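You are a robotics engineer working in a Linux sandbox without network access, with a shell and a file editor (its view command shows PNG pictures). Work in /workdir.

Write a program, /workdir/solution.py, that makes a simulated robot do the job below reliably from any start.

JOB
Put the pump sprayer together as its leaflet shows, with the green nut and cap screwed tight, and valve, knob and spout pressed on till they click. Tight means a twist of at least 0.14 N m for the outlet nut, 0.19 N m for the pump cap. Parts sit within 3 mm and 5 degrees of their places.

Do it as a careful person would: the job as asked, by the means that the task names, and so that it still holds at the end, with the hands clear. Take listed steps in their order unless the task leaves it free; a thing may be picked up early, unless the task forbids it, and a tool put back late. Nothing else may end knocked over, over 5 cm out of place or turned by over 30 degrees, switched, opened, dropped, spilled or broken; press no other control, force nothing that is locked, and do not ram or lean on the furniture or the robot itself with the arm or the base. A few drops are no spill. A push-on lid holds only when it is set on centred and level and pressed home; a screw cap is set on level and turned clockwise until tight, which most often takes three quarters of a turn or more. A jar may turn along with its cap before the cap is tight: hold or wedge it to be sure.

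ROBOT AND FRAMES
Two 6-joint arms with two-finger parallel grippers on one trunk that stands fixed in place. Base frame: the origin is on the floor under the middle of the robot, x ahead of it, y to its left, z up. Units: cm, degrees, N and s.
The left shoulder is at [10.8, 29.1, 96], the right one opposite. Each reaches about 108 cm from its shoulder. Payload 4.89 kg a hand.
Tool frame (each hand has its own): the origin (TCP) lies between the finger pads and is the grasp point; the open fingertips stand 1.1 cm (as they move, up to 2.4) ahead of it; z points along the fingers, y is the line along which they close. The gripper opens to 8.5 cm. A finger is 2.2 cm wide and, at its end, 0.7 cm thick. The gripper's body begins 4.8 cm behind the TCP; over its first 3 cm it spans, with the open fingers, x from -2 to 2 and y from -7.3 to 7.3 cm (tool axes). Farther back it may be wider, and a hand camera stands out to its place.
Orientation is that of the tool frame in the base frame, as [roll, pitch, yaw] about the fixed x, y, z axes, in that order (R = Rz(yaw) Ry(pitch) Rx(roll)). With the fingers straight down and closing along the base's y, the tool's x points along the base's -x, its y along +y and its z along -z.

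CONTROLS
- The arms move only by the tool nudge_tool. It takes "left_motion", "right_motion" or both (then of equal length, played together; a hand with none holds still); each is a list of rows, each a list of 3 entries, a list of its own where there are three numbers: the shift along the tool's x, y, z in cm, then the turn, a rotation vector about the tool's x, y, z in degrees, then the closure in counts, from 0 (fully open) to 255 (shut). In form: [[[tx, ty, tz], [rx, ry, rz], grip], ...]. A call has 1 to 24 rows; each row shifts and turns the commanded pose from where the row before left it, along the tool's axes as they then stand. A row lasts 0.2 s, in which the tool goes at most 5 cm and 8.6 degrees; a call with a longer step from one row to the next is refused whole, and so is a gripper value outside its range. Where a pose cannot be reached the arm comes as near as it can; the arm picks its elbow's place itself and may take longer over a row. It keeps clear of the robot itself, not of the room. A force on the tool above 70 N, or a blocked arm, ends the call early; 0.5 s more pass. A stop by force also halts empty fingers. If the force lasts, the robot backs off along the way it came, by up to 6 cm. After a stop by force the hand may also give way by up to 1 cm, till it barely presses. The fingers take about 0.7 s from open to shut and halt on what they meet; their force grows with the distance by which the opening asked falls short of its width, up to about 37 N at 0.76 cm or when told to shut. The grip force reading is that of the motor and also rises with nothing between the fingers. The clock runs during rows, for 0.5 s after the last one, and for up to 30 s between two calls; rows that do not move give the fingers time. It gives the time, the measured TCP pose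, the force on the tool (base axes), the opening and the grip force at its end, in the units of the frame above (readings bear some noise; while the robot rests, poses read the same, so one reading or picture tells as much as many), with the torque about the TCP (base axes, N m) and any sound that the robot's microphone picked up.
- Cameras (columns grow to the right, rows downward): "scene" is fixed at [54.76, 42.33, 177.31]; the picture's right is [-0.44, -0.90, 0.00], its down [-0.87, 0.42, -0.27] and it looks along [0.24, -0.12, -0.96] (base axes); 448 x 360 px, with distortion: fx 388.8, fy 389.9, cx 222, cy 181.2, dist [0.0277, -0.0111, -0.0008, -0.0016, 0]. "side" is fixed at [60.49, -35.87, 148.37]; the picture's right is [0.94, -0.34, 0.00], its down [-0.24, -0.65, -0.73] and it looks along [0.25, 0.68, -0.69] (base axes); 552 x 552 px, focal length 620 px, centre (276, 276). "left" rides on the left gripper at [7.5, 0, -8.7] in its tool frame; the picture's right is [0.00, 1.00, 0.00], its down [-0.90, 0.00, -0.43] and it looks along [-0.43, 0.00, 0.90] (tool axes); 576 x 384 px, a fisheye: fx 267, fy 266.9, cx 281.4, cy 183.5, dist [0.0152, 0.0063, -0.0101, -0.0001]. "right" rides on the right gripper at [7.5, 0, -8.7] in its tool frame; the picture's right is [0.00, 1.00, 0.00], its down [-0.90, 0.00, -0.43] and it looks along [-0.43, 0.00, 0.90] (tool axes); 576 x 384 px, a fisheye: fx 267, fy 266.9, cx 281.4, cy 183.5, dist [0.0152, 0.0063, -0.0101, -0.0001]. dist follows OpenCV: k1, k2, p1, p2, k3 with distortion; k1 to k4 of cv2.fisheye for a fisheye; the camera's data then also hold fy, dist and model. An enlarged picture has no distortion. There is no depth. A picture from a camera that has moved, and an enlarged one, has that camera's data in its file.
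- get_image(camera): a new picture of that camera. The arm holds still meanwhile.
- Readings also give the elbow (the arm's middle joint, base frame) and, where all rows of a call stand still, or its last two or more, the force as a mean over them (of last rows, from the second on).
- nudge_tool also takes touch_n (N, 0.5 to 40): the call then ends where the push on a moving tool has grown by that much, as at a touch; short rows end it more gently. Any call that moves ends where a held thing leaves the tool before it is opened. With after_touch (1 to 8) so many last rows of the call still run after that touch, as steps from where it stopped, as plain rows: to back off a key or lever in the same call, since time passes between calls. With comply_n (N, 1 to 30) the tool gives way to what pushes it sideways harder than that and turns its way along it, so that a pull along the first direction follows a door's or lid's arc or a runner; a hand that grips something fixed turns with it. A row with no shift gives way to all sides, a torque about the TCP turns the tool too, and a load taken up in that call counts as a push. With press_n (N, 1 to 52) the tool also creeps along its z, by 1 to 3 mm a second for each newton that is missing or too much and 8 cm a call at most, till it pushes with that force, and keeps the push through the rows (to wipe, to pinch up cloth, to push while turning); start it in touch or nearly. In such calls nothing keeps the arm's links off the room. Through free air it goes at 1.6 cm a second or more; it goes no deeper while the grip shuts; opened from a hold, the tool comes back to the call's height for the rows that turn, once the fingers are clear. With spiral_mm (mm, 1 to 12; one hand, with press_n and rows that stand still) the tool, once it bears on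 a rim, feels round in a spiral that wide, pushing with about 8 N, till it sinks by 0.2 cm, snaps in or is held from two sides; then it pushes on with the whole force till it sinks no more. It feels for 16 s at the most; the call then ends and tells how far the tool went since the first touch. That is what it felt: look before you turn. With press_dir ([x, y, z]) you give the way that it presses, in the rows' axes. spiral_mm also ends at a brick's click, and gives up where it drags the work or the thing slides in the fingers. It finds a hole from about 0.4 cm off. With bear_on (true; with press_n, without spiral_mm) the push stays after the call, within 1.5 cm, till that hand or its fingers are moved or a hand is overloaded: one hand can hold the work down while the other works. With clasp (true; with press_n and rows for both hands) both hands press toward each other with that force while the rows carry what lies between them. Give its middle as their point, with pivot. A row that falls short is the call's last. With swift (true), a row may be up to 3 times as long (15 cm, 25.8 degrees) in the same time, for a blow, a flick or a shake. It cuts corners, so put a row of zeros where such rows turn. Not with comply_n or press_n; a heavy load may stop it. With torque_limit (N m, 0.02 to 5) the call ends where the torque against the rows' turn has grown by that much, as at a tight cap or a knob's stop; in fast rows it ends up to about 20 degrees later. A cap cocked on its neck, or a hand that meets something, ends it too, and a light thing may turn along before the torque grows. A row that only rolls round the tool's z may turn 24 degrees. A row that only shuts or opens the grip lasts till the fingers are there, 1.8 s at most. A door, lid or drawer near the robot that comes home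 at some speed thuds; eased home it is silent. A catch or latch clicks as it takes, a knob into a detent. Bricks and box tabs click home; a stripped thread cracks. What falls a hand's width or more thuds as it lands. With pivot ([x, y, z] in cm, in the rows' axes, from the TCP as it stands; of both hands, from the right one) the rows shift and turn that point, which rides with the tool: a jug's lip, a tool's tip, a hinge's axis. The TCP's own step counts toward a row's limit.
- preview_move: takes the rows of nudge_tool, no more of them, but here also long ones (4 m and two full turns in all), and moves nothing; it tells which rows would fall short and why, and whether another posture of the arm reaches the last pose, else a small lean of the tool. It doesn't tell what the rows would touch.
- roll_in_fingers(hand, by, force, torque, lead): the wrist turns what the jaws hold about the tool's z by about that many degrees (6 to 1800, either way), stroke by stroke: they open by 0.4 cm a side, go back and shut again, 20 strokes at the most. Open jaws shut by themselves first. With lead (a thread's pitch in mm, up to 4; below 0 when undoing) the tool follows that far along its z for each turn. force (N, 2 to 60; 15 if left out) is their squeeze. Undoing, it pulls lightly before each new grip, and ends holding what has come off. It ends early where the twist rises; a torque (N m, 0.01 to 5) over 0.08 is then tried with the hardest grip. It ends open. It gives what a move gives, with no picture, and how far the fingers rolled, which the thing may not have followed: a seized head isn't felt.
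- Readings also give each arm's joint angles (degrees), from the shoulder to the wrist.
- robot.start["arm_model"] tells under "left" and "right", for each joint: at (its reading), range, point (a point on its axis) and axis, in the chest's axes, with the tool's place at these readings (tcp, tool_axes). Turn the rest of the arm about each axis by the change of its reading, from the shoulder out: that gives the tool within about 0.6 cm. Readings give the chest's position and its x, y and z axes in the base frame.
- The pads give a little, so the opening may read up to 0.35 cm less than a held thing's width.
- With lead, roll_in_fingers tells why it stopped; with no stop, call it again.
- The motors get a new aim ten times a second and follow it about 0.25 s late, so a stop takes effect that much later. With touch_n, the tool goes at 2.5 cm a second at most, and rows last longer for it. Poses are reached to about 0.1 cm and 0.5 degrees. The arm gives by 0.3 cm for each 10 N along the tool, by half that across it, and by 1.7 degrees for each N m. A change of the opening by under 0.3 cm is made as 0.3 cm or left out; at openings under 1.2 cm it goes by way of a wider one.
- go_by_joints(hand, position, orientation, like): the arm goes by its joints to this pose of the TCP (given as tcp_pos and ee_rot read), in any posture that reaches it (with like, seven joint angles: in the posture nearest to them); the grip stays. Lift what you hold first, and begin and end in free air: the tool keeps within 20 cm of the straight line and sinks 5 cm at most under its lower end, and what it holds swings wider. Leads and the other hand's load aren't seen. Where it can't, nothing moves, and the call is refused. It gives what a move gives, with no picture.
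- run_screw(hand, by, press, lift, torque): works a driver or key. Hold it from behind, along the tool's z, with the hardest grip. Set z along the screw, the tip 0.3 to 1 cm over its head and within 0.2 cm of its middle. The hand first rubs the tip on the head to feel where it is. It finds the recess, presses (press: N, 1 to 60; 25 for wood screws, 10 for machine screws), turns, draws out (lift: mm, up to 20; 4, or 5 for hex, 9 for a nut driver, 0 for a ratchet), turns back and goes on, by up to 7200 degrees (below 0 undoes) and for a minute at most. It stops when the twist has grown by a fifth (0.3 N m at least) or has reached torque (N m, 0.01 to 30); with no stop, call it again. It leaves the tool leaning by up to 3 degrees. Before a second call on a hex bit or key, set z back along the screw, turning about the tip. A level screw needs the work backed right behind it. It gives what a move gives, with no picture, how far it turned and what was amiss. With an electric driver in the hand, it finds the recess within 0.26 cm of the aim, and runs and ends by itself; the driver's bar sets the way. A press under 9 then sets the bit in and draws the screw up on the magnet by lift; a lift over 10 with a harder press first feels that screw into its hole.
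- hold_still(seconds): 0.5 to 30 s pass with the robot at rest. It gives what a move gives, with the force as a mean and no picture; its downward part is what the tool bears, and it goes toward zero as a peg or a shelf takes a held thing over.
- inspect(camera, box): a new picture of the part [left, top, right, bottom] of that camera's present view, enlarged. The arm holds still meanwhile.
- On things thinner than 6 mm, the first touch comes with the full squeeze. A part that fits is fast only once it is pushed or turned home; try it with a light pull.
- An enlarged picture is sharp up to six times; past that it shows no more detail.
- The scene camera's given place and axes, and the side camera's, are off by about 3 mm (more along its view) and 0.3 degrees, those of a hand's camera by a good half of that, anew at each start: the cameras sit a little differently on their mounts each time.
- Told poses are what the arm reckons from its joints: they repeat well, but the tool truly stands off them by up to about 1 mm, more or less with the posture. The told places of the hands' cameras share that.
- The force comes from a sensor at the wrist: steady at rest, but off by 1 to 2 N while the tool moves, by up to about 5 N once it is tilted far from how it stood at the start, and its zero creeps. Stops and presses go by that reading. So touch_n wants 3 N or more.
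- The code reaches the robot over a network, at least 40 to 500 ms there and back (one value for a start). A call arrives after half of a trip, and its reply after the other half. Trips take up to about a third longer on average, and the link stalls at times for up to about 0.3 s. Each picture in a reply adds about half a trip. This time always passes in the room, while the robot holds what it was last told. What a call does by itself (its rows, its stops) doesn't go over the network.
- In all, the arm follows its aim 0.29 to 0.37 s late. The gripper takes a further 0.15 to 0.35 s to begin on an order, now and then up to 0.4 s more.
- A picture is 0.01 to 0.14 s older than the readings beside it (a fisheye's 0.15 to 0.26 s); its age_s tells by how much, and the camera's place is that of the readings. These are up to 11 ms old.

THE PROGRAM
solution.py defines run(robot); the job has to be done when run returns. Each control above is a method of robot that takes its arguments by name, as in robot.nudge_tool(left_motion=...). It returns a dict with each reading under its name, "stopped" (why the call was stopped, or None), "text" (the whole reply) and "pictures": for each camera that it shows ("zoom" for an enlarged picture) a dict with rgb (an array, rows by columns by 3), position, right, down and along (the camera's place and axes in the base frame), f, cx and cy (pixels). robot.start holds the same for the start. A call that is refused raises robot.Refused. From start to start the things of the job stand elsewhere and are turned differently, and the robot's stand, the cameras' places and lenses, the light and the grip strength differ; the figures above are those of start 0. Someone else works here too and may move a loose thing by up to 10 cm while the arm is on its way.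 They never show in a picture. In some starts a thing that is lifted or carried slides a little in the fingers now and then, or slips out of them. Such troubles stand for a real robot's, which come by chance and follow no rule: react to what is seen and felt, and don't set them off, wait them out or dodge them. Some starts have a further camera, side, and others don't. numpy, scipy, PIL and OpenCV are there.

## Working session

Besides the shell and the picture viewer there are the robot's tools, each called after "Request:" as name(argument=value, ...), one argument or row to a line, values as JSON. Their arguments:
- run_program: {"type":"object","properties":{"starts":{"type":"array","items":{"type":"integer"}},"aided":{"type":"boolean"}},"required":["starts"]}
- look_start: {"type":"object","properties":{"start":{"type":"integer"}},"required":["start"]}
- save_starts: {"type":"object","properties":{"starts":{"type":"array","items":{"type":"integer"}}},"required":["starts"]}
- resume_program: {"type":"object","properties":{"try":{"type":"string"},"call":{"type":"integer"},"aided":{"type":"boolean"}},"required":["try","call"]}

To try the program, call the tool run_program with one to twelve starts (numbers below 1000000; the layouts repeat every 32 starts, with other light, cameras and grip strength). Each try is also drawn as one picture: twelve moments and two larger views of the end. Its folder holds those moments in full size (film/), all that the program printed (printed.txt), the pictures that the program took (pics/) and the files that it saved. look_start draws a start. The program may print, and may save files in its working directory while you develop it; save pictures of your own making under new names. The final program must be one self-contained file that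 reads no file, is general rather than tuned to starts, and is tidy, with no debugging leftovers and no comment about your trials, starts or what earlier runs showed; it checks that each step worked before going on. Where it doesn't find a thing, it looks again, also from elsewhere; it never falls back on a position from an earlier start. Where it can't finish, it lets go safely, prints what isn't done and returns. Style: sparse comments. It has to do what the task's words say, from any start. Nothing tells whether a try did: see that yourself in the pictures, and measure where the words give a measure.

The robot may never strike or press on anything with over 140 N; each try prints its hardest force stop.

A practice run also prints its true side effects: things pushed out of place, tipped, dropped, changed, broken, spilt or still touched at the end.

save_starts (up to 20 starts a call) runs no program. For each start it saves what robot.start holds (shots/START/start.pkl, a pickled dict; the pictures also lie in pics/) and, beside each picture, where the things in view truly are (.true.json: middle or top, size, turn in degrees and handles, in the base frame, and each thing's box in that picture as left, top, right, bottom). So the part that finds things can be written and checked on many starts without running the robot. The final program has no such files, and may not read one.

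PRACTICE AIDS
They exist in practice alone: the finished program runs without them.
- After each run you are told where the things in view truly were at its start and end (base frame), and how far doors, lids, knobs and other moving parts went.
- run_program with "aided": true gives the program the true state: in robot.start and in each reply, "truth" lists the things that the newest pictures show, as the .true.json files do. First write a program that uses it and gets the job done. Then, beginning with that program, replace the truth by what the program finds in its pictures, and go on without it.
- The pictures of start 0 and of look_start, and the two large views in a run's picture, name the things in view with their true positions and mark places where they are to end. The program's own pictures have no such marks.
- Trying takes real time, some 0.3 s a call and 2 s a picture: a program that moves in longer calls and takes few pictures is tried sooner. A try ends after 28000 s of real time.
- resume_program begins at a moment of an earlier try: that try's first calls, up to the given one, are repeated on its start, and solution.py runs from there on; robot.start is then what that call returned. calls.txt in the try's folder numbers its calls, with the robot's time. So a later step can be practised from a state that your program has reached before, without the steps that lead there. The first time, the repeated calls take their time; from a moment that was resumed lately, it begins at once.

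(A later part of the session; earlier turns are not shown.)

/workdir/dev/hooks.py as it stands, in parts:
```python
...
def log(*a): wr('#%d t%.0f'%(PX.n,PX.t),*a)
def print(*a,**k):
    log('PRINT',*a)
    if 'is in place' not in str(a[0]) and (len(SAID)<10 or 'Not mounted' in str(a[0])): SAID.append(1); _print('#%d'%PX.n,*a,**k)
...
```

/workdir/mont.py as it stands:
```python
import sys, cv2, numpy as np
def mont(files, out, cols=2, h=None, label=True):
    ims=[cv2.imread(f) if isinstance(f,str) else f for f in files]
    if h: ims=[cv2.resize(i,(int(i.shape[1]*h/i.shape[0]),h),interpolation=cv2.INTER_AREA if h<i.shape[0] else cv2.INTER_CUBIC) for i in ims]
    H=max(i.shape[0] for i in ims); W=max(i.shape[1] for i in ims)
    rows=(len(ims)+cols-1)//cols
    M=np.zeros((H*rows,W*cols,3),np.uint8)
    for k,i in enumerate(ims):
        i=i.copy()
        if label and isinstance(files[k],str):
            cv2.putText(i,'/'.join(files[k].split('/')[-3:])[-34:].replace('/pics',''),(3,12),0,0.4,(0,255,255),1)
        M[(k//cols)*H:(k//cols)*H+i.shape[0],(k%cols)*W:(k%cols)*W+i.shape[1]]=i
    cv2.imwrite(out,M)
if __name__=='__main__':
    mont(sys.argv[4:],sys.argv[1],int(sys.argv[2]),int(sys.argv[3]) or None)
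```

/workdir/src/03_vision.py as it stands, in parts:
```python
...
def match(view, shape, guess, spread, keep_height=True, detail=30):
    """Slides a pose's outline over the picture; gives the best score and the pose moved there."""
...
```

```bash
cd /workdir && grep -h "took cap" runs/031_start*/log.txt | cut -c1-100; for s in 0 1 2 3 6 7 13; do echo == $s; grep -B7 "PRINT tighten.* 16 " runs/031_start$s/log.txt | grep -v " fit " | cut -c1-110 | tail -7; done
```

```text
#259 t420 took cap 5.2 5.18 37.0 [ 0.7  0.6 -0.1]
#266 t419 took cap 5.17 5.18 37.6 [ 0.2  1.  -0.1]
#275 t452 took cap 5.08 5.18 30.0 [-0.3  0.1 -0.7]
#297 t472 took cap 5.02 5.18 40.2 [ 0.4  1.  -1. ]
#259 t420 took cap 5.08 5.18 35.9 [-0.4  0.3 -0.7]
#278 t456 took cap 5.19 5.18 42.3 [ 0.1 -0.1 -0.7]
#306 t498 took cap 5.15 5.18 27.4 [-0.2  0.7 -0.6]
== 0
   #362 t583 nudge_tool: row 4 (left hand): the torque grew by the amount asked  
#362 t583 wind 31 F [1. 0. 0.] T -0.04 tips 13.80 gap 5.04
#372 t598 press 16 [-3.   0.3 15.1] tips 13.10
#373 t599 wind 4 F [-2.  1. 16.] T 0.17 tips 13.06 gap 5.17
#374 t600 wind 5 F [-1.  1. 15.] T 0.17 tips 13.00 gap 5.17
#375 t600 wind 5 F [ 2.  1. 13.] T 0.05 tips 12.84 gap 5.08
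#375 t600 PRINT tighten 30 16 0.01 -> 15 0.16
== 1
#379 t591 press 16 [-3.8  1.  16.9] tips 13.16
#380 t592 wind 4 F [-3.  0. 15.] T 0.24 tips 13.16 gap 5.21
#381 t593 wind 5 F [-1.  0. 16.] T 0.28 tips 13.13 gap 5.21
#382 t594 wind 5 F [ 0.  2. 16.] T 0.30 tips 13.12 gap 5.21
#383 t594 wind 5 F [-0.  0. 17.] T 0.30 tips 13.11 gap 5.21
#384 t595 wind 5 F [ 0.  0. 16.] T 0.29 tips 13.09 gap 5.21
#384 t595 PRINT tighten 25 16 0.01 -> 25 0.29
== 2
#411 t652 press 16 [-3.4  0.  15.9] tips 13.13
#412 t654 wind 5 F [-2.  0. 16.] T 0.24 tips 13.13 gap 5.21
#413 t654 wind 5 F [-0. -0. 15.] T 0.26 tips 13.11 gap 5.21
#414 t656 wind 5 F [ 0. -0. 14.] T 0.18 tips 13.10 gap 5.21
#415 t656 wind 5 F [-0.  1. 17.] T 0.31 tips 13.10 gap 5.21
#416 t658 wind 5 F [-1.  1. 15.] T 0.18 tips 13.10 gap 5.21
#416 t658 PRINT tighten 25 16 0.03 -> 25 0.28
== 3
#362 t582 wind 11 F [-0.  1.  1.] T -0.04 tips 13.90 gap 5.17
#372 t597 press 16 [-3.2  0.4 16.3] tips 13.03
#373 t598 wind 4 F [-2.  1. 16.] T 0.22 tips 13.02 gap 5.12
#374 t599 wind 5 F [-1.  2. 15.] T 0.27 tips 13.02 gap 5.12
#375 t600 wind 5 F [-0.  1. 13.] T 0.16 tips 12.89 gap 5.08
#376 t601 wind 5 F [-1.  1. 15.] T 0.28 tips 12.86 gap 5.03
#376 t601 PRINT tighten 30 16 0.00 -> 20 0.28
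== 6
#392 t638 press 16 [-4.4 -0.1 17.1] tips 13.10
#393 t639 wind 5 F [-1.  0. 13.] T 0.22 tips 13.11 gap 5.19
#394 t640 wind 5 F [ 0.  1. 16.] T 0.29 tips 13.09 gap 5.19
#395 t641 wind 5 F [-1. -0. 16.] T 0.28 tips 13.09 gap 5.19
#396 t642 wind 5 F [-0. -0. 16.] T 0.30 tips 13.09 gap 5.19
#396 t642 PRINT tighten 25 16 0.02 -> 20 0.28
== 7
   #410 t664 nudge_tool: row 4 (left hand): the torque grew by the amount asked  
#410 t664 wind 10 F [-0.  1.  0.] T -0.03 tips 13.85 gap 5.08
#420 t679 press 16 [-4.5  1.1 15.8] tips 13.03
#421 t680 wind 4 F [-2.  2. 15.] T 0.24 tips 13.03 gap 5.15
#422 t681 wind 5 F [-1.  1. 16.] T 0.30 tips 13.03 gap 5.15
#423 t682 wind 5 F [-1.  1. 16.] T 0.32 tips 13.03 gap 5.15
#423 t682 PRINT tighten 25 16 0.02 -> 15 0.30
== 13
#379 t618 wind 9 F [-1. -0.  1.] T -0.07 tips 13.78 gap 5.04
#389 t637 press 16 [-3.7  1.3 17.5] tips 13.15
#390 t638 wind 4 F [-2.  1. 15.] T 0.26 tips 13.14 gap 5.17
#391 t638 wind 5 F [-1.  1. 17.] T 0.30 tips 13.13 gap 5.17
#392 t640 wind 5 F [-2. -0. 16.] T 0.28 tips 13.11 gap 5.17
#393 t640 wind 5 F [ 0. -0. 16.] T 0.28 tips 13.10 gap 5.17
#393 t640 PRINT tighten 30 16 0.01 -> 20 0.29
```

```bash
cd /workdir && sed -n '150,192p' runs/031_start0/log.txt | cut -c1-150
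```

```text
#251 t406 PRINT The plunger is in place.
#251 t406 plan cap 1.74 mount tilt 0 roll -75 cpu 0.1
#255 t413   fit v0255_48_cap 0.83 d [-0.14 -0.1   0.03] r [ 0.1  0.  -0. ]
#255 t413 take cap [67.    5.17 73.58] tilt 0 truth@255 [67.0, 5.2, 73.5] tilt 0 yaw 177.0
#259 t420 took cap 5.2 5.18 37.0 [ 0.7  0.6 -0.1]
#262 t425   fit v0262_49_cap 0.77 d [ 0.02 -0.01  0.03] r [ 0.1  0.1 -0. ]
#262 t425   fit v0262_50_tank 0.74 d [ 0.02 -0.01  0.  ] r [-0. -0. -0.]
#265 t429 lower from [-0.03 -0.05 18.91] truth@265 [86.1, 39.6, 92.5] tilt 0 yaw -134.0
   #266 t433 nudge_tool: row 17 (left hand): touch  
#266 t433 lowered to [ 0.05 -0.03 12.09] [0.4 0.6 1.2]
#273 t443   fit v0273_51_tank 0.70 d [ 0.02 -0.06  0.  ] r [ 0.   0.  -0.4]
#277 t450 press 12 [-1.9  0.3 11.3] tips 14.56
#278 t452 wind 33 F [-2.  1. 11.] T 0.03 tips 14.52 gap 5.17
#279 t454 wind 33 F [-2.  0. 12.] T 0.04 tips 14.48 gap 5.17
#280 t455 wind 33 F [-2.  0. 11.] T 0.04 tips 14.47 gap 5.17
#281 t456 wind 11 F [-2.  0. 12.] T 0.04 tips 14.46 gap 5.17
#287 t464   fit v0287_52_tank 0.71 d [ 0.12 -0.04 -0.  ] r [ 0.  -0.  -0.1]
#291 t472 press 12 [-1.6  0.  12. ] tips 14.44
#292 t474 wind 33 F [-0.  0. 10.] T 0.04 tips 14.40 gap 5.2
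#293 t475 wind 33 F [ 2. -1. 12.] T 0.03 tips 14.36 gap 5.2
#294 t477 wind 33 F [ 0. -2. 12.] T 0.03 tips 14.33 gap 5.2
#295 t478 wind 11 F [ 2. -1. 11.] T 0.03 tips 14.32 gap 5.2
#301 t487   fit v0301_53_tank 0.70 d [-0.31 -0.04 -0.  ] r [ 0.   0.  -0.7]
#305 t494 press 12 [-1.9  0.5 11.4] tips 14.33
#306 t496 wind 33 F [ 1. -1. 12.] T 0.03 tips 14.30 gap 5.04
#307 t497 wind 33 F [ 0. -1. 12.] T 0.03 tips 14.23 gap 5.04
#308 t499 wind 33 F [-3.  0. 11.] T 0.03 tips 14.21 gap 5.04
#309 t500 wind 11 F [-3.  1. 11.] T 0.02 tips 14.21 gap 5.04
#315 t508   fit v0315_54_tank 0.74 d [ 0.03 -0.03 -0.  ] r [ 0.  -0.  -1.3]
#319 t516 press 12 [-2.   0.5 11.5] tips 14.26
#320 t518 wind 33 F [-2.  0. 11.] T 0.04 tips 14.22 gap 5.17
#321 t520 wind 33 F [-2.  0. 11.] T 0.03 tips 14.18 gap 5.17
#322 t521 wind 33 F [-2.  0. 13.] T 0.04 tips 14.14 gap 5.17
#323 t522 wind 11 F [-0.  2. 11.] T 0.01 tips 14.13 gap 5.17
#329 t530   fit v0329_55_tank 0.72 d [ 0.01  0.01 -0.  ] r [ 0.  -0.   0.1]
#333 t538 press 12 [-2.5  0.4 11.7] tips 14.16
#334 t540 wind 33 F [-2.  1. 12.] T 0.02 tips 14.12 gap 5.2
#335 t541 wind 33 F [-2.  1. 12.] T 0.02 tips 14.09 gap 5.2
#336 t543 wind 33 F [-0.  3. 12.] T 0.04 tips 14.06 gap 5.2
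#337 t544 wind 16 F [-0.  2. 12.] T 0.04 tips 14.04 gap 5.2
#343 t552   fit v0343_56_tank 0.71 d [-0.02 -0.04 -0.  ] r [ 0.  -0.  -0.3]
#347 t560 press 12 [-2.3  0.4 11.2] tips 13.96
#348 t561 wind 33 F [-0.  2. 11.] T 0.02 tips 13.92 gap 5.11
```

```bash
cd /workdir && grep -h "VERIFY" runs/031_start*/log.txt | awk '{n=$4; sub(/.*_/,"",n); print n, $0}' | sort -s -k1,1 | cut -c1-110 | grep -v "^tube\|^nut\|^valve" | head -70
```

```text
barrel #231 t376   VERIFY v0231_41_barrel 0.94 d [ 0.01 -0.    0.02] r [-0.2  0.1  0.1]
barrel #238 t376   VERIFY v0238_44_barrel 0.92 d [-0. -0.  0.] r [ 0.   0.  -0.2]
barrel #247 t408   VERIFY v0247_48_barrel 0.93 d [-0.01  0.   -0.03] r [ 0.2 -0.3  0. ]
barrel #252 t407   VERIFY v0252_54_barrel 0.93 d [-0.   -0.01 -0.02] r [ 0.4 -0.4 -0.2]
barrel #231 t375   VERIFY v0231_47_barrel 0.90 d [ 0.   -0.01  0.02] r [ 0.6 -0.1 -0.2]
barrel #248 t409   VERIFY v0248_54_barrel 0.85 d [-0.01  0.01  0.08] r [-0.6 -0.4 -0.2]
barrel #278 t454   VERIFY v0278_56_barrel 0.96 d [ 0.   -0.   -0.02] r [ 0.2  0.  -0.1]
cap #389 t600   VERIFY v0389_65_cap 0.70 d [-0.   -0.01  0.05] r [ 0.2  0.1 -0.2]
cap #398 t646   VERIFY v0398_68_cap 0.72 d [-0.01 -0.01  0.07] r [0.1 0.1 0.3]
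cap #421 t663   VERIFY v0421_78_cap 0.63 d [0.03 0.03 0.07] r [-0.4  0.1 -0.2]
cap #381 t605   VERIFY v0381_67_cap 0.73 d [-0.    0.    0.08] r [-0.1  0.1  0.2]
cap #401 t647   VERIFY v0401_75_cap 0.71 d [-0.   -0.    0.02] r [ 0.  -0.1 -0.2]
cap #428 t688   VERIFY v0428_76_cap 0.74 d [-0.    0.01  0.06] r [-0.1 -0.1 -0.4]
knob #411 t635   VERIFY v0411_70_knob 0.91 d [ 0.   -0.05 -0.1 ] r [0.  0.3 0.2]
knob #422 t684   VERIFY v0422_73_knob 0.97 d [-0.03 -0.01 -0.13] r [ 0.1 -0.2  0.1]
knob #453 t714   VERIFY v0453_85_knob 0.95 d [-0.   -0.02 -0.15] r [-0.1  0.1 -0.3]
knob #403 t642   VERIFY v0403_72_knob 0.94 d [-0.   -0.01 -0.08] r [ 0.1 -0.   0.3]
knob #423 t684   VERIFY v0423_80_knob 0.85 d [-0.02 -0.04 -0.13] r [ 0.1 -0.4 -0. ]
knob #460 t742   VERIFY v0460_82_knob 1.00 d [-0.01 -0.01 -0.06] r [ 0.  -0.2  0.6]
plunger #251 t406   VERIFY v0251_47_plunger 0.93 d [-0.01 -0.   -0.06] r [ 0.3 -0.3  0.1]
plunger #258 t406   VERIFY v0258_51_plunger 0.90 d [-0.   -0.   -0.03] r [0.3 0.1 0.1]
plunger #267 t439   VERIFY v0267_54_plunger 0.86 d [-0.01  0.   -0.12] r [ 0.  -0.6  0. ]
plunger #272 t438   VERIFY v0272_60_plunger 0.90 d [ 0.01 -0.01  0.01] r [ 0.4 -0.3 -0.1]
plunger #251 t406   VERIFY v0251_53_plunger 0.84 d [-0.01  0.01 -0.09] r [-0.  -0.4 -0. ]
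plunger #270 t443   VERIFY v0270_60_plunger 0.91 d [-0.   -0.   -0.07] r [ 0.2 -0.2  0.1]
plunger #298 t484   VERIFY v0298_62_plunger 0.90 d [ 0.   -0.01 -0.06] r [ 0.3 -0.1 -0. ]
ring #211 t341   VERIFY v0211_36_ring 0.46 d [0.01 0.03 0.16] r [0.  0.  0.3]
ring #218 t341   VERIFY v0218_39_ring 0.76 d [0.02 0.03 0.06] r [-0.1  0.1  0.9]
ring #227 t374   VERIFY v0227_43_ring 0.70 d [0.01 0.02 0.01] r [0.  0.  0.2]
ring #340 t503   VERIFY v0340_62_ring 0.12 d [ 0.   -0.01  0.13] r [ 0.1 -0.  -0.1]
ring #343 t508   VERIFY v0343_64_ring 0.23 d [-0.   -0.   -0.06] r [0.  0.  0.5]
ring #346 t513   VERIFY v0346_66_ring 0.11 d [-0.    0.    0.04] r [-0.   0.  -0.3]
ring #350 t522   VERIFY v0350_68_ring 0.12 d [ 0.   -0.01  0.13] r [ 0.  -0.   0.1]
ring #226 t367   VERIFY v0226_45_ring 0.14 d [ 0.    0.   -0.01] r [ 0.   0.  -0.2]
ring #229 t370   VERIFY v0229_47_ring 0.23 d [0.01 0.01 0.23] r [-0.   0.1 -0.6]
ring #232 t375   VERIFY v0232_49_ring 0.51 d [0.01 0.03 0.29] r [-0.1 -0.  -0.5]
ring #208 t341   VERIFY v0208_39_ring 0.12 d [-0.    0.   -0.06] r [-0.   0.   0.2]
ring #211 t344   VERIFY v0211_41_ring 0.36 d [0.01 0.03 0.27] r [-0.1  0.   0.4]
ring #222 t422   VERIFY v0222_38_ring 0.06 d [-0.    0.   -0.06] r [-0.  -0.  -0.1]
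ring #225 t426   VERIFY v0225_40_ring 0.09 d [-0.01  0.01 -0.08] r [-0. -0.  0.]
ring #228 t432   VERIFY v0228_42_ring 0.52 d [-0.01  0.02  0.31] r [-0. -0.  1.]
ring #232 t442   VERIFY v0232_44_ring 0.28 d [-0.01  0.01 -0.15] r [-0.1  0.   0.7]
ring #225 t373   VERIFY v0225_45_ring 0.19 d [ 0.   -0.   -0.01] r [-0.  0.  0.]
ring #228 t378   VERIFY v0228_47_ring 0.56 d [-0.01 -0.01 -0.17] r [-0.   0.  -0.6]
ring #258 t420   VERIFY v0258_51_ring 0.73 d [-0.02 -0.01  0.  ] r [-0.  -0.  -0.9]
spout #512 t754   VERIFY v0512_21_spout 0.88 d [ 0.    0.   -0.17] r [ 0.   0.1 -0. ]
spout #512 t754   VERIFY v0512_22_spout 0.50 d [ 0.02  0.06 -0.11] r [-0.8 -0.   3.6]
spout #512 t754   VERIFY v0512_23_spout 0.94 d [-0.03 -0.09 -0.14] r [ 1.1 -0.3 -5.8]
spout #494 t789   VERIFY v0494_24_spout 0.59 d [ 0.    0.01 -0.11] r [-0.2  0.  -0.4]
spout #494 t789   VERIFY v0494_25_spout 0.50 d [-0.07  0.02 -0.11] r [-0.2 -0.9  5.9]
spout #494 t789   VERIFY v0494_26_spout 0.39 d [-0.    0.   -0.12] r [ 0.  -0.  -0.3]
spout #520 t816   VERIFY v0520_14_spout 0.86 d [-0.    0.   -0.16] r [-0.2  0.   0.1]
spout #520 t816   VERIFY v0520_15_spout 0.40 d [-0.   -0.   -0.14] r [ 0.1 -0.1  0. ]
spout #520 t816   VERIFY v0520_16_spout 0.41 d [ 0.   -0.   -0.13] r [ 0.1 -0.  -0.2]
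spout #469 t733   VERIFY v0469_11_spout 0.63 d [ 0.    0.01 -0.06] r [-0.1  0.2  0.3]
spout #469 t733   VERIFY v0469_12_spout 0.64 d [-0.05 -0.07 -0.05] r [ 1.  -0.6  6.3]
spout #469 t733   VERIFY v0469_13_spout 0.53 d [ 0.04  0.07 -0.03] r [-1.   0.7 -6.3]
spout #506 t809   VERIFY v0506_17_spout 0.66 d [ 0.    0.01 -0.04] r [0.  0.3 0.5]
spout #506 t809   VERIFY v0506_18_spout 0.58 d [-0.06 -0.06 -0.03] r [ 1.  -0.7  6.6]
spout #506 t809   VERIFY v0506_19_spout 0.58 d [ 0.06  0.06 -0.05] r [-0.7  0.9 -6.2]
spout #523 t838   VERIFY v0523_01_spout 0.68 d [-0.01  0.   -0.08] r [-0.1 -0.   0.2]
spout #523 t838   VERIFY v0523_02_spout 0.48 d [-0.    0.   -0.08] r [-0.1  0.1  0.1]
spout #523 t838   VERIFY v0523_03_spout 0.53 d [ 0.    0.08 -0.08] r [-1.1  0.  -5.6]
```

```bash
cd /workdir && python3 mont.py tmp/m1.png 4 400 runs/031_start15/v0340_62_ring.jpg runs/031_start15/v0343_64_ring.jpg runs/031_start5/v0222_38_ring.jpg runs/031_start5/v0228_42_ring.jpg runs/031_start0/v0211_36_ring.jpg runs/031_start1/v0218_39_ring.jpg runs/031_start2/v0226_45_ring.jpg runs/031_start2/v0232_49_ring.jpg
```

```text
(no output)
```

View /workdir/tmp/m1.png

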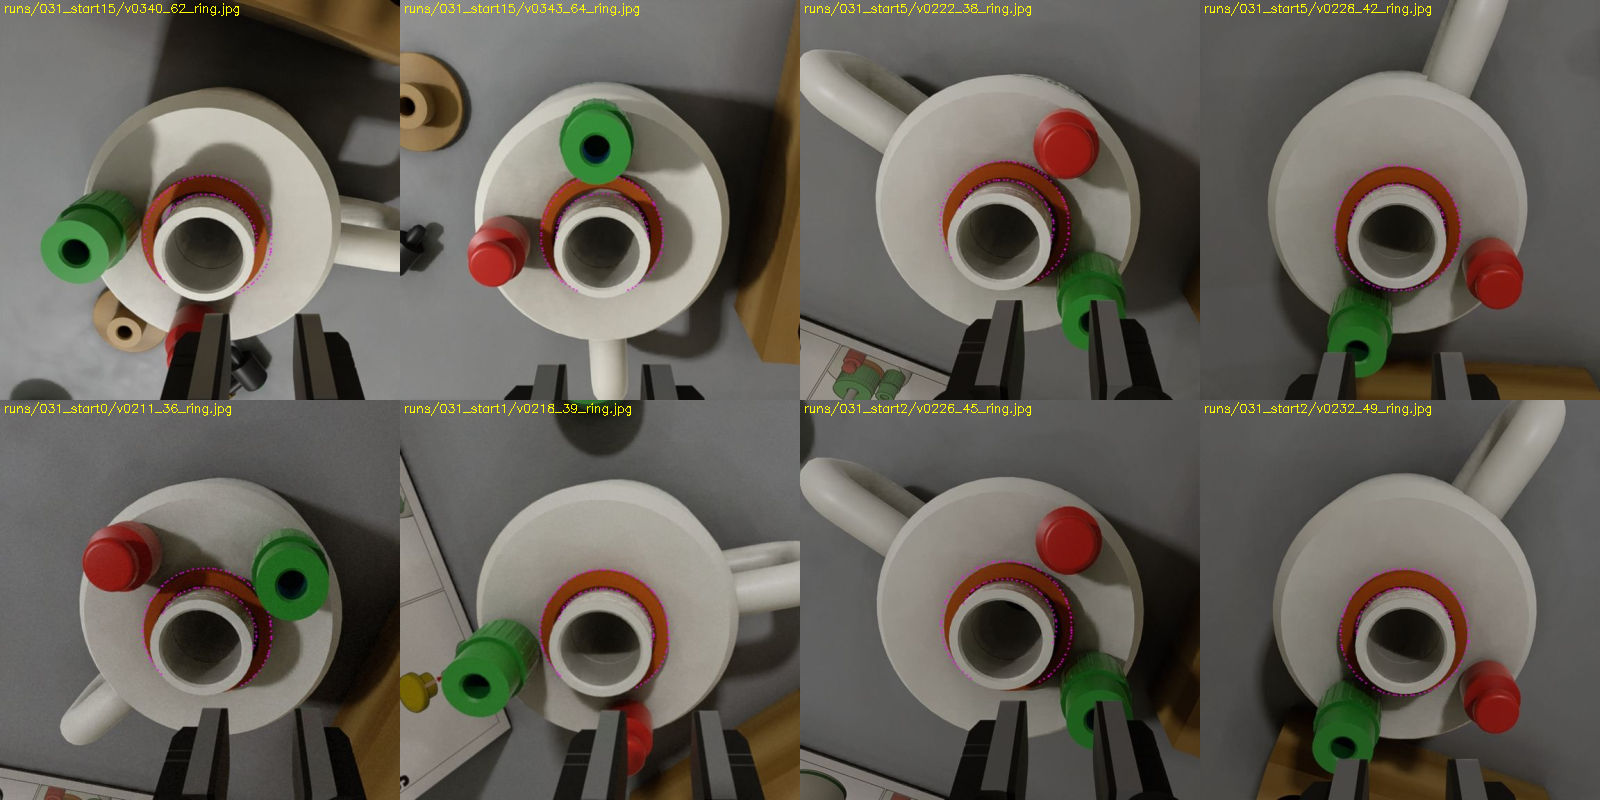

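```bash
cd /workdir && awk '/#15[0-9] /,/#186 /' runs/031_start11/log.txt | cut -c1-190 | head -60; ls runs/031_start11 | grep "v01[5-8].*jpg" | tr '\n' ' '
```

```text
#153 t268   fit v0153_22_tank 0.77 d [-0.23 -0.15 -0.  ] r [ 0. -0. -2.]
#153 t268   VERIFY v0153_23_nut 0.69 d [ 0.01 -0.   -0.03] r [0.3 0.1 0.1]
#153 t268 done nut cpu 4 truth@153 [69.2, 45.0, 84.7] tilt 0 yaw -72.0 truth@153 [75.2, 40.4, 78.5] tilt 0 yaw -38.0
#153 t268 saved nut
#153 t268 PRINT The nut is in place.
#153 t268 plan valve 3.92 up tilt 40 roll -28 cpu 0.6
#157 t277   fit v0157_24_valve 0.83 d [ 0.06 -0.06 -0.  ] r [-0.   0.   0.4]
#157 t277 take valve [75.42 19.83 73.25] tilt 90 truth@157 [75.5, 19.7, 73.2] tilt 90 yaw 36.0
#161 t283 took valve 2.48 2.5 35.0 [-1.4 -0.6  1.4]
#164 t290   fit v0164_25_valve 0.61 d [ 0.02  0.01 -0.53] r [ 0.1 -6.3 -0.1]
#164 t290   fit v0164_26_valve 0.53 d [-0.18 -0.   -0.32] r [  0. -11.  -0.]
#164 t290 TROUBLE there is no room to put the valve there < run run mount bring fetch set_down hover
#164 t290 PRINT valve: there is no room to put the valve there; trying again
#164 t290 free_hand valve
#164 t290 TROUBLE there is no room to put the valve there < run run mount free_hand set_down hover
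#167 t299   fit v0167_27_valve 0.67 d [ 0.    0.03 -0.01] r [ 0.  -1.5  0. ]
#167 t299   fit v0167_28_valve 0.67 d [ 0.    0.03 -0.01] r [ 0.  -1.5  0. ]
#168 t300 lower from [ 12.52 -32.3    3.62] truth@168 [64.2, 9.8, 75.6] tilt 91 yaw 39.0
   #169 t302 nudge_tool: row 7 (left hand): touch  
#169 t302 lowered to [ 12.52 -32.3    1.52] [-1.4 -1.   4.1]
#171 t306 plan valve 2.57 up tilt 50 roll -25 cpu 0.5
#175 t309   fit v0175_29_valve 0.42 d [ 0.16  0.15 -0.01] r [-0.   0.  -0.6]
#175 t309   fit v0175_30_valve 0.42 d [ 0.16  0.15 -0.01] r [  0.    0.  179.4]
#175 t309 PRINT FIND valve
#177 t311   SEARCH 0.6s v0177_31_valve 0.64 d [0. 0. 0.] r [0. 0. 0.]
#177 t311 found [64.33 10.13 73.25] [ 0.86  0.51 -0.  ] truth@177 [64.4, 10.0, 73.3] tilt 104 yaw 32.0 cpu 0.7
#177 t311 plan valve 2.56 up tilt 50 roll -26 cpu 0.4
#180 t315   fit v0180_32_valve 0.41 d [-0.11 -0.12  0.01] r [-0.  0. -0.]
#180 t315   fit v0180_33_valve 0.41 d [-0.11 -0.12  0.01] r [  0.   0. 180.]
#180 t315 PRINT FIND valve
#182 t317   SEARCH 0.6s v0182_34_valve 0.68 d [0. 0. 0.] r [0. 0. 0.]
#182 t317 found [64.3  10.06 73.25] [0.86 0.51 0.  ] truth@182 [64.4, 10.0, 73.3] tilt 104 yaw 32.0 cpu 0.6
#182 t317 plan valve 2.56 up tilt 50 roll -26 cpu 0.4
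#185 t320   fit v0185_35_valve 0.41 d [-0.07 -0.01  0.01] r [-0.   0.  -0.2]
#185 t320   fit v0185_36_valve 0.41 d [-0.07 -0.01  0.01] r [  0.    0.  179.8]
#185 t320 PRINT FIND valve
#187 t322   SEARCH 0.6s v0187_37_valve 0.68 d [0. 0. 0.] r [0. 0. 0.]
#187 t322 found [64.31 10.11 73.25] [0.86 0.51 0.  ] truth@187 [64.4, 10.0, 73.3] tilt 104 yaw 32.0 cpu 0.6
#187 t322 plan valve 2.55 up tilt 50 roll -26 cpu 0.4
#190 t326   fit v0190_38_valve 0.42 d [-0.08 -0.06  0.01] r [-0.   0.  -0.1]
#190 t326   fit v0190_39_valve 0.42 d [-0.08 -0.06  0.01] r [  0.    0.  179.9]
#190 t326 PRINT FIND valve
#192 t328   SEARCH 0.6s v0192_40_valve 0.67 d [0. 0. 0.] r [0. 0. 0.]
#192 t328 found [64.32 10.11 73.25] [0.86 0.51 0.  ] truth@192 [64.4, 10.0, 73.3] tilt 104 yaw 32.0 cpu 0.6
#192 t328 plan valve 2.55 up tilt 50 roll -26 cpu 0.4
#195 t332   fit v0195_41_valve 0.42 d [-0.09 -0.06  0.01] r [-0.  0.  0.]
#195 t332   fit v0195_42_valve 0.42 d [-0.09 -0.06  0.01] r [  -0.   -0. -180.]
#195 t332 PRINT FIND valve
#197 t334   SEARCH 0.6s v0197_43_valve 0.67 d [0. 0. 0.] r [0. 0. 0.]
#197 t334 found [64.31 10.11 73.25] [0.86 0.51 0.  ] truth@197 [64.4, 10.0, 73.3] tilt 104 yaw 32.0 cpu 0.7
#197 t334 plan valve 2.55 up tilt 50 roll -26 cpu 0.5
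#200 t338   fit v0200_44_valve 0.42 d [-0.08 -0.06  0.01] r [-0.   0.  -0.2]
#200 t338   fit v0200_45_valve 0.42 d [-0.08 -0.06  0.01] r [  0.    0.  179.8]
#200 t338 PRINT FIND valve
#202 t340   SEARCH 0.7s v0202_46_valve 0.67 d [0. 0. 0.] r [0. 0. 0.]
#202 t340 found [64.32 10.11 73.25] [0.86 0.51 0.  ] truth@202 [64.4, 10.0, 73.3] tilt 104 yaw 32.0 cpu 0.7
#202 t340 TROUBLE the valve cannot be made out < <module> run run mount bring fetch pick_up
#202 t340 PRINT valve: the valve cannot be made out; trying again
#202 t340 free_hand None
#205 t345 plan valve 2.67 up tilt 50 roll -26 cpu 0.5
v0153_22_tank.jpg v0153_23_nut.jpg v0157_24_valve.jpg v0164_25_valve.jpg v0164_26_valve.jpg v0167_27_valve.jpg v0167_28_valve.jpg v0175_29_valve.jpg v0175_30_valve.jpg v0177_31_valve.jpg v0180_32_valve.jpg v0180_33_valve.jpg v0182_34_valve.jpg v0185_35_valve.jpg v0185_36_valve.jpg v0187_37_valve.jpg 
```

```bash
cd /workdir && d=runs/031_start11; python3 mont.py tmp/m1.png 4 400 $d/v0157_24_valve.jpg $d/v0164_25_valve.jpg $d/v0167_27_valve.jpg $d/v0175_29_valve.jpg
```

```text
(no output)
```

View /workdir/tmp/m1.png

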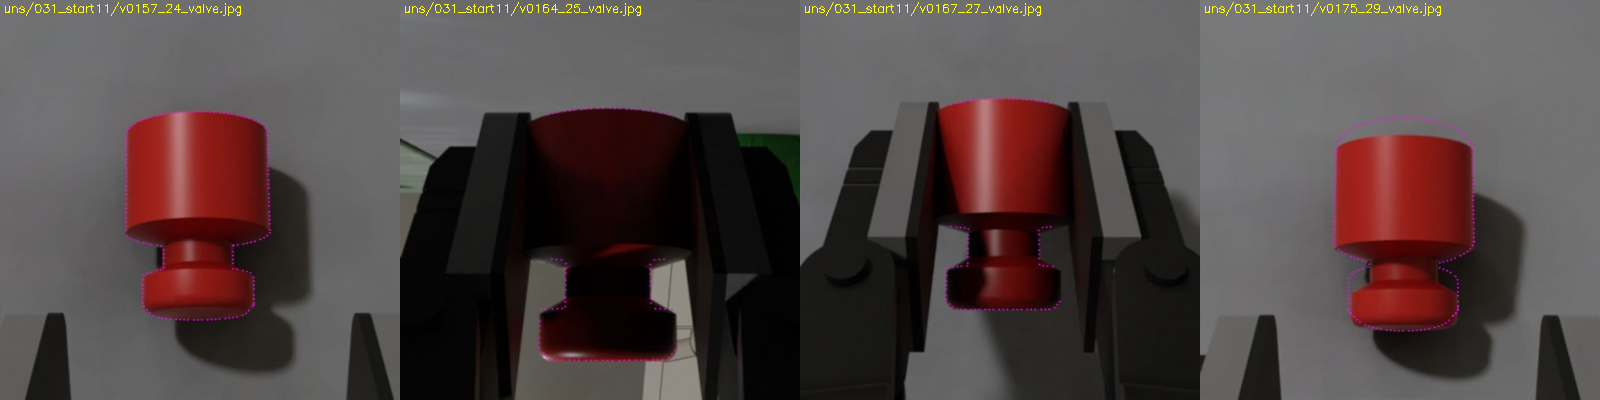

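```bash
cd /workdir && echo ==12; grep "survey" runs/031_start12/log.txt | cut -c1-260; awk '/#21[0-9] /,/#240 /' runs/031_start12/log.txt | cut -c1-170 | head -24; echo ==7;  awk '/#21[5-9] /,/#242 /' runs/031_start7/log.txt | cut -c1-170 | head -24; echo ==13;  awk '/#19[0-9] /,/#210 /' runs/031_start13/log.txt | cut -c1-170 | tail -16; echo ==2;  awk '/#27[0-9] /,/#295 /' runs/031_start2/log.txt | cut -c1-170 | tail -16
```

```text
==12
#11 t4 survey cpu 22 {'tank': [-0.1, -0.2], 'block': [-0.0, -0.2], 'rest': True, 'cap': [-0.0, -0.2], 'knob': [-0.1, -0.2], 'ring': [0.0, -0.2], 'nut': [-0.0, -0.2], 'valve': [-0.1, -0.1], 'barrel': [-0.0, -0.2], 'spout': [0.2, -0.3]}
#213 t354   fit v0213_36_tank 0.81 d [ 0.09 -0.03  0.  ] r [ 0.  0. -0.]
#213 t354   VERIFY v0213_37_valve 0.73 d [ 0.01 -0.   -0.04] r [ 0.2 -0.2  0.1]
#213 t354 done valve cpu 7 truth@213 [92.9, 30.6, 84.4] tilt 0 yaw -175.0 truth@213 [89.2, 34.6, 78.5] tilt 0 yaw 76.0
#213 t354 saved valve
#213 t354 PRINT The valve is in place.
#213 t354 plan ring 30.39 up tilt 45 roll 115 cpu 0.4
#218 t364   fit v0218_38_ring 0.64 d [-0.05 -0.03  0.02] r [ 0. -0.  0.]
#218 t364   fit v0218_39_ring 0.64 d [-0.05 -0.03  0.02] r [ 0. -0.  0.]
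#218 t364 take ring [81.83  7.05 72.39] tilt 0 truth@218 [81.8, 7.1, 72.4] tilt 0 yaw -59.0
   #220 t368 nudge_tool: row 7 (left hand): touch  
#221 t369 TROUBLE the arm was stopped: stopped in row 7 (left hand): the force on the tool changed by as much as was asked; the commanded pose now lies on the row's line,
#221 t369 PRINT ring: the arm was stopped: stopped in row 7 (left hand): the force on the tool changed by as much as was asked; the commanded pose now lies on the row's l
#221 t369 free_hand None
#224 t373 plan ring 29.3 up tilt 10 roll 92 cpu 0.4
#228 t378   fit v0228_40_ring 0.58 d [-0.31  0.63  0.01] r [-0.  0.  0.]
#228 t378   fit v0228_41_ring 0.57 d [-0.31  0.63  0.01] r [-0.  0.  0.]
#228 t378 plan ring inf cpu 0.3
#228 t378 TROUBLE the ring cannot be reached < <module> run run mount bring fetch pick_up
#228 t378 PRINT MAKE ROOM ring
#228 t378 plan ring 2.6 mount tilt 0 roll 52 cpu 0.1
#228 t378 plan spout 28.66 lie tilt 31 roll -68 cpu 2.4
#228 t378 plan spout 28.66 lie tilt 31 roll -68 cpu 2.6
#233 t394   fit v0233_42_spout 0.54 d [-0.7   0.78  0.  ] r [ 0.  -0.  -6.9]
#233 t394   fit v0233_43_spout 0.54 d [-0.7   0.78  0.  ] r [ -0.   -0.  173.1]
==7
#217 t361   fit v0217_38_tank 0.79 d [ 0.03  0.03 -0.  ] r [ 0.  -0.  -0.1]
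#217 t361   VERIFY v0217_39_valve 0.80 d [-0.01 -0.01 -0.05] r [-0.   0.   0.2]
#217 t361 done valve cpu 2 truth@217 [80.0, 29.6, 84.4] tilt 0 yaw 122.0 truth@217 [82.6, 34.4, 78.5] tilt 0 yaw 5.0
#217 t361 saved valve
#217 t361 PRINT The valve is in place.
#217 t361 plan ring 1.66 up tilt 20 roll 1 cpu 0.2
#221 t367   fit v0221_40_ring 0.61 d [-0.09  0.06  0.02] r [-0.1 -0.2  0. ]
#221 t367   fit v0221_41_ring 0.61 d [-0.09  0.06  0.02] r [-0.1 -0.2  0. ]
#221 t367 take ring [94.77  4.46 72.39] tilt 0 truth@221 [94.8, 4.4, 72.4] tilt 0 yaw 3.0
#225 t374 took ring 0.76 0.9 27.0 [0.  0.6 0.2]
#228 t378   fit v0228_42_ring 0.33 d [ 0.05 -0.11  0.  ] r [-0. -3. -0.]
#228 t378   fit v0228_43_ring 0.44 d [ 0.19 -0.05  0.09] r [ 0.   2.3 -0. ]
#228 t378 TROUBLE the ring cannot be made out in the fingers < run mount bring fetch set_down hover see_hold
#228 t378 PRINT ring: the ring cannot be made out in the fingers; trying again
#228 t378 free_hand ring
#231 t381   fit v0231_44_ring 0.35 d [ 0.09 -0.05  0.05] r [-0.1 -0.8  0. ]
#231 t381   fit v0231_45_ring 0.42 d [ 0.18 -0.05  0.09] r [-0.   2.2 -0. ]
#231 t381 TROUBLE the ring cannot be made out in the fingers < run mount free_hand set_down hover see_hold
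#232 t384 lower from [-13.84  -6.37  14.68] truth@232 [65.8, 26.6, 87.2] tilt 6 yaw -10.0
   #234 t392 nudge_tool: row 11 (left hand): touch  
#234 t392 lowered to [-13.9   -6.47   0.18] [0.9 0.7 0.6]
#236 t395 PRINT FIND ring
#238 t396   SEARCH 0.2s v0238_46_ring 0.72 d [0. 0. 0.] r [0. 0. 0.]
#238 t396 found [65.62 26.55 72.38] [-0.  0.  1.] truth@238 [65.7, 26.5, 72.4] tilt 0 yaw -11.0 cpu 0.2
==13
#485 t778 lowered to [-4.61 -0.03 13.45] [-0.6  0.   0.7]
#487 t779   fit v0487_19_spout 0.65 d [ 0.03  0.07 -0.04] r [ 0.1  0.6 -0.2]
#487 t779   fit v0487_20_spout 0.69 d [ 0.11 -0.17 -0.12] r [  0.2   1.5 -10.3]
#487 t779   fit v0487_21_tank 0.69 d [ 0.04 -0.02  0.  ] r [ 0.  0. -0.]
#488 t782 press 14 [-2.3  0.2 13.9] tips 15.04
   #489 t784 nudge_tool:  snap 
#489 t784 press 21 [-5.1  0.5 21.9] tips 14.95
#494 t789   fit v0494_22_tank 0.64 d [-0.01  0.03 -0.  ] r [ 0.   0.  -0.2]
#494 t789   fit v0494_23_tank 0.64 d [-1.02 -3.66 -0.  ] r [  0.   -0.  179.8]
#494 t789   VERIFY v0494_24_spout 0.59 d [ 0.    0.01 -0.11] r [-0.2  0.  -0.4]
#494 t789   VERIFY v0494_25_spout 0.50 d [-0.07  0.02 -0.11] r [-0.2 -0.9  5.9]
#494 t789   VERIFY v0494_26_spout 0.39 d [-0.    0.   -0.12] r [ 0.  -0.  -0.3]
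#494 t789 done spout cpu 15 truth@494 [86.2, 35.9, 87.4] tilt 0 yaw -105.0 truth@494 [83.8, 27.3, 78.5] tilt 0 yaw -105.0
#494 t789 saved spout
#494 t789 PRINT The spout is in place.
#494 t789 free_hand None
==2
#511 t804 lower from [-4.6   0.02 15.14] truth@511 [78.3, 46.3, 89.3] tilt 0 yaw -117.0
   #512 t806 nudge_tool: row 5 (left hand): touch  
#512 t806 lowered to [-4.62  0.04 13.4 ] [-0.1  0.7 -0.4]
#514 t807   fit v0514_10_spout 0.62 d [0.03 0.04 0.02] r [ 0.   0.6 -0.4]
#514 t807   fit v0514_11_spout 0.62 d [-0.02  0.27  0.04] r [ -0.8   0.6 -10.4]
#514 t807   fit v0514_12_tank 0.74 d [-0.02  0.02  0.  ] r [0.  0.  0.1]
   #515 t810 nudge_tool:  snap 
#515 t810 press 14 [-3.   0.6 14.7] tips 14.99
#520 t816   fit v0520_13_tank 0.70 d [ 0.    0.02 -0.  ] r [ 0.   0.  -0.2]
#520 t816   VERIFY v0520_14_spout 0.86 d [-0.    0.   -0.16] r [-0.2  0.   0.1]
#520 t816   VERIFY v0520_15_spout 0.40 d [-0.   -0.   -0.14] r [ 0.1 -0.1  0. ]
#520 t816   VERIFY v0520_16_spout 0.41 d [ 0.   -0.   -0.13] r [ 0.1 -0.  -0.2]
#520 t816 done spout cpu 10 truth@520 [78.3, 46.4, 87.4] tilt 0 yaw -117.0 truth@520 [74.1, 38.5, 78.5] tilt 0 yaw -118.0
#520 t816 saved spout
#520 t816 PRINT The spout is in place.
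#520 t816 free_hand None
```

```bash
cd /workdir && cat > dev/seg.py <<'E'
# usage: seg.py rundir from to
import sys,re
a,b=int(sys.argv[2]),int(sys.argv[3]); w=int(sys.argv[4]) if len(sys.argv)>4 else 150
for l in open('/workdir/runs/%s/log.txt'%sys.argv[1]):
    m=re.match(r'\s*#(\d+)',l)
    if m and a<=int(m.group(1))<=b and 'trying again' not in l and 'saved' not in l: print(re.sub(r'\s+',' ',l)[:w])
E
python3 dev/seg.py 031_start13 190 212; echo; python3 dev/seg.py 031_start2 272 296; echo;  python3 mont.py tmp/m1.png 4 400 runs/031_start12/v0218_38_ring.jpg runs/031_start12/v0233_42_spout.jpg runs/031_start7/v0221_40_ring.jpg runs/031_start7/v0228_43_ring.jpg $(ls runs/031_start13/v019[0-9]*ring.jpg | head -1) $(ls runs/031_start13/v020[0-9]*ring.jpg | head -1) $(ls runs/031_start2/v027[0-9]*cap.jpg | head -1) $(ls runs/031_start2/v028[0-9]*cap.jpg | head -1)
```

```text
#190 t326 fit v0190_31_tank 0.83 d [-0.09 0.03 -0. ] r [0. 0. 0.3] 
#190 t326 VERIFY v0190_32_valve 0.94 d [ 0.02 0. -0.02] r [ 0.2 -0.4 -0.3] 
#190 t326 done valve cpu 2 truth@190 [80.4, 30.7, 84.4] tilt 0 yaw -46.0 truth@190 [84.8, 27.4, 78.5] tilt 0 yaw -94.0 
#190 t326 PRINT The valve is in place. 
#190 t326 plan ring 2.4 mount tilt 0 roll 14 cpu 0.1 
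#194 t332 fit v0194_33_ring 0.61 d [0.1 0.1 0.02] r [-0. -0. -0.] 
#194 t332 fit v0194_34_ring 0.61 d [0.1 0.1 0.02] r [-0. -0. -0.] 
#194 t332 take ring [67.05 8.74 72.39] tilt 0 truth@194 [67.1, 8.8, 72.4] tilt 0 yaw -175.0 
#199 t340 TROUBLE the ring was missed < run mount bring fetch pick_up take 
#199 t340 free_hand None 
#202 t344 plan ring 2.52 mount tilt 0 roll -11 cpu 0.1 
#206 t348 fit v0206_35_ring 0.06 d [ 0.33 -0.91 0. ] r [-0. 0. -0.] 
#206 t348 fit v0206_36_ring 0.06 d [-3.31 1.13 -0. ] r [-0. -0. 0.] 
#206 t348 PRINT FIND ring 
#208 t350 SEARCH 0.1s v0208_37_ring 0.70 d [0. 0. 0.] r [0. 0. 0.] 
#208 t350 found [63.36 4.93 72.38] [-0. 0. 1.] truth@208 [63.5, 5.0, 72.4] tilt 0 yaw -175.0 cpu 0.2 
#208 t350 plan ring 2.36 mount tilt 0 roll -12 cpu 0.1 
#211 t353 fit v0211_38_ring 0.63 d [0.02 0.02 0.02] r [-0.1 -0. -0. ] 
#211 t353 fit v0211_39_ring 0.63 d [0.02 0.02 0.02] r [-0.1 -0. -0. ] 
#211 t353 take ring [63.38 4.95 72.39] tilt 0 truth@211 [63.5, 5.0, 72.4] tilt 0 yaw -175.0 

#272 t438 fit v0272_59_tank 0.69 d [-0.02 0.01 -0. ] r [ 0. -0. -0.4] 
#272 t438 VERIFY v0272_60_plunger 0.90 d [ 0.01 -0.01 0.01] r [ 0.4 -0.3 -0.1] 
#272 t438 done plunger cpu 2 truth@272 [75.0, 40.9, 83.6] tilt 0 yaw -104.0 truth@272 [74.3, 38.1, 78.5] tilt 0 yaw -104.0 
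#272 t438 PRINT The plunger is in place. 
#272 t438 plan cap 1.25 mount tilt 0 roll -41 cpu 0.1 
#276 t444 fit v0276_61_cap 0.84 d [-0.18 -0.16 0.03] r [ 0. -0.1 0. ] 
#276 t444 take cap [71.22 21.51 73.58] tilt 0 truth@276 [71.2, 21.5, 73.5] tilt 0 yaw -100.0 
#281 t453 TROUBLE the cap was missed < run mount bring fetch pick_up take 
#281 t453 free_hand None 
#284 t456 plan cap 1.23 mount tilt 0 roll -71 cpu 0.1 
#288 t461 fit v0288_62_cap 0.09 d [1.7 1.02 0. ] r [ 0. -0. -0.] 
#288 t461 fit v0288_63_cap 0.17 d [ 2.6 -1.29 -0. ] r [-0. 0. -0.] 
#288 t461 PRINT FIND cap 
#290 t462 SEARCH 0.9s v0290_64_cap 0.87 d [0. 0. 0.] r [0. 0. 0.] 
#290 t462 found [76.54 22.11 73.55] [-0. -0. 1.] truth@290 [76.5, 22.1, 73.5] tilt 0 yaw -100.0 cpu 0.9 
#290 t462 plan cap 1.21 mount tilt 0 roll -70 cpu 0.1 
#293 t465 fit v0293_65_cap 0.83 d [0. 0. 0.03] r [ 0. -0. 0.] 
#293 t465 take cap [76.54 22.12 73.58] tilt 0 truth@293 [76.5, 22.1, 73.5] tilt 0 yaw -100.0 
```

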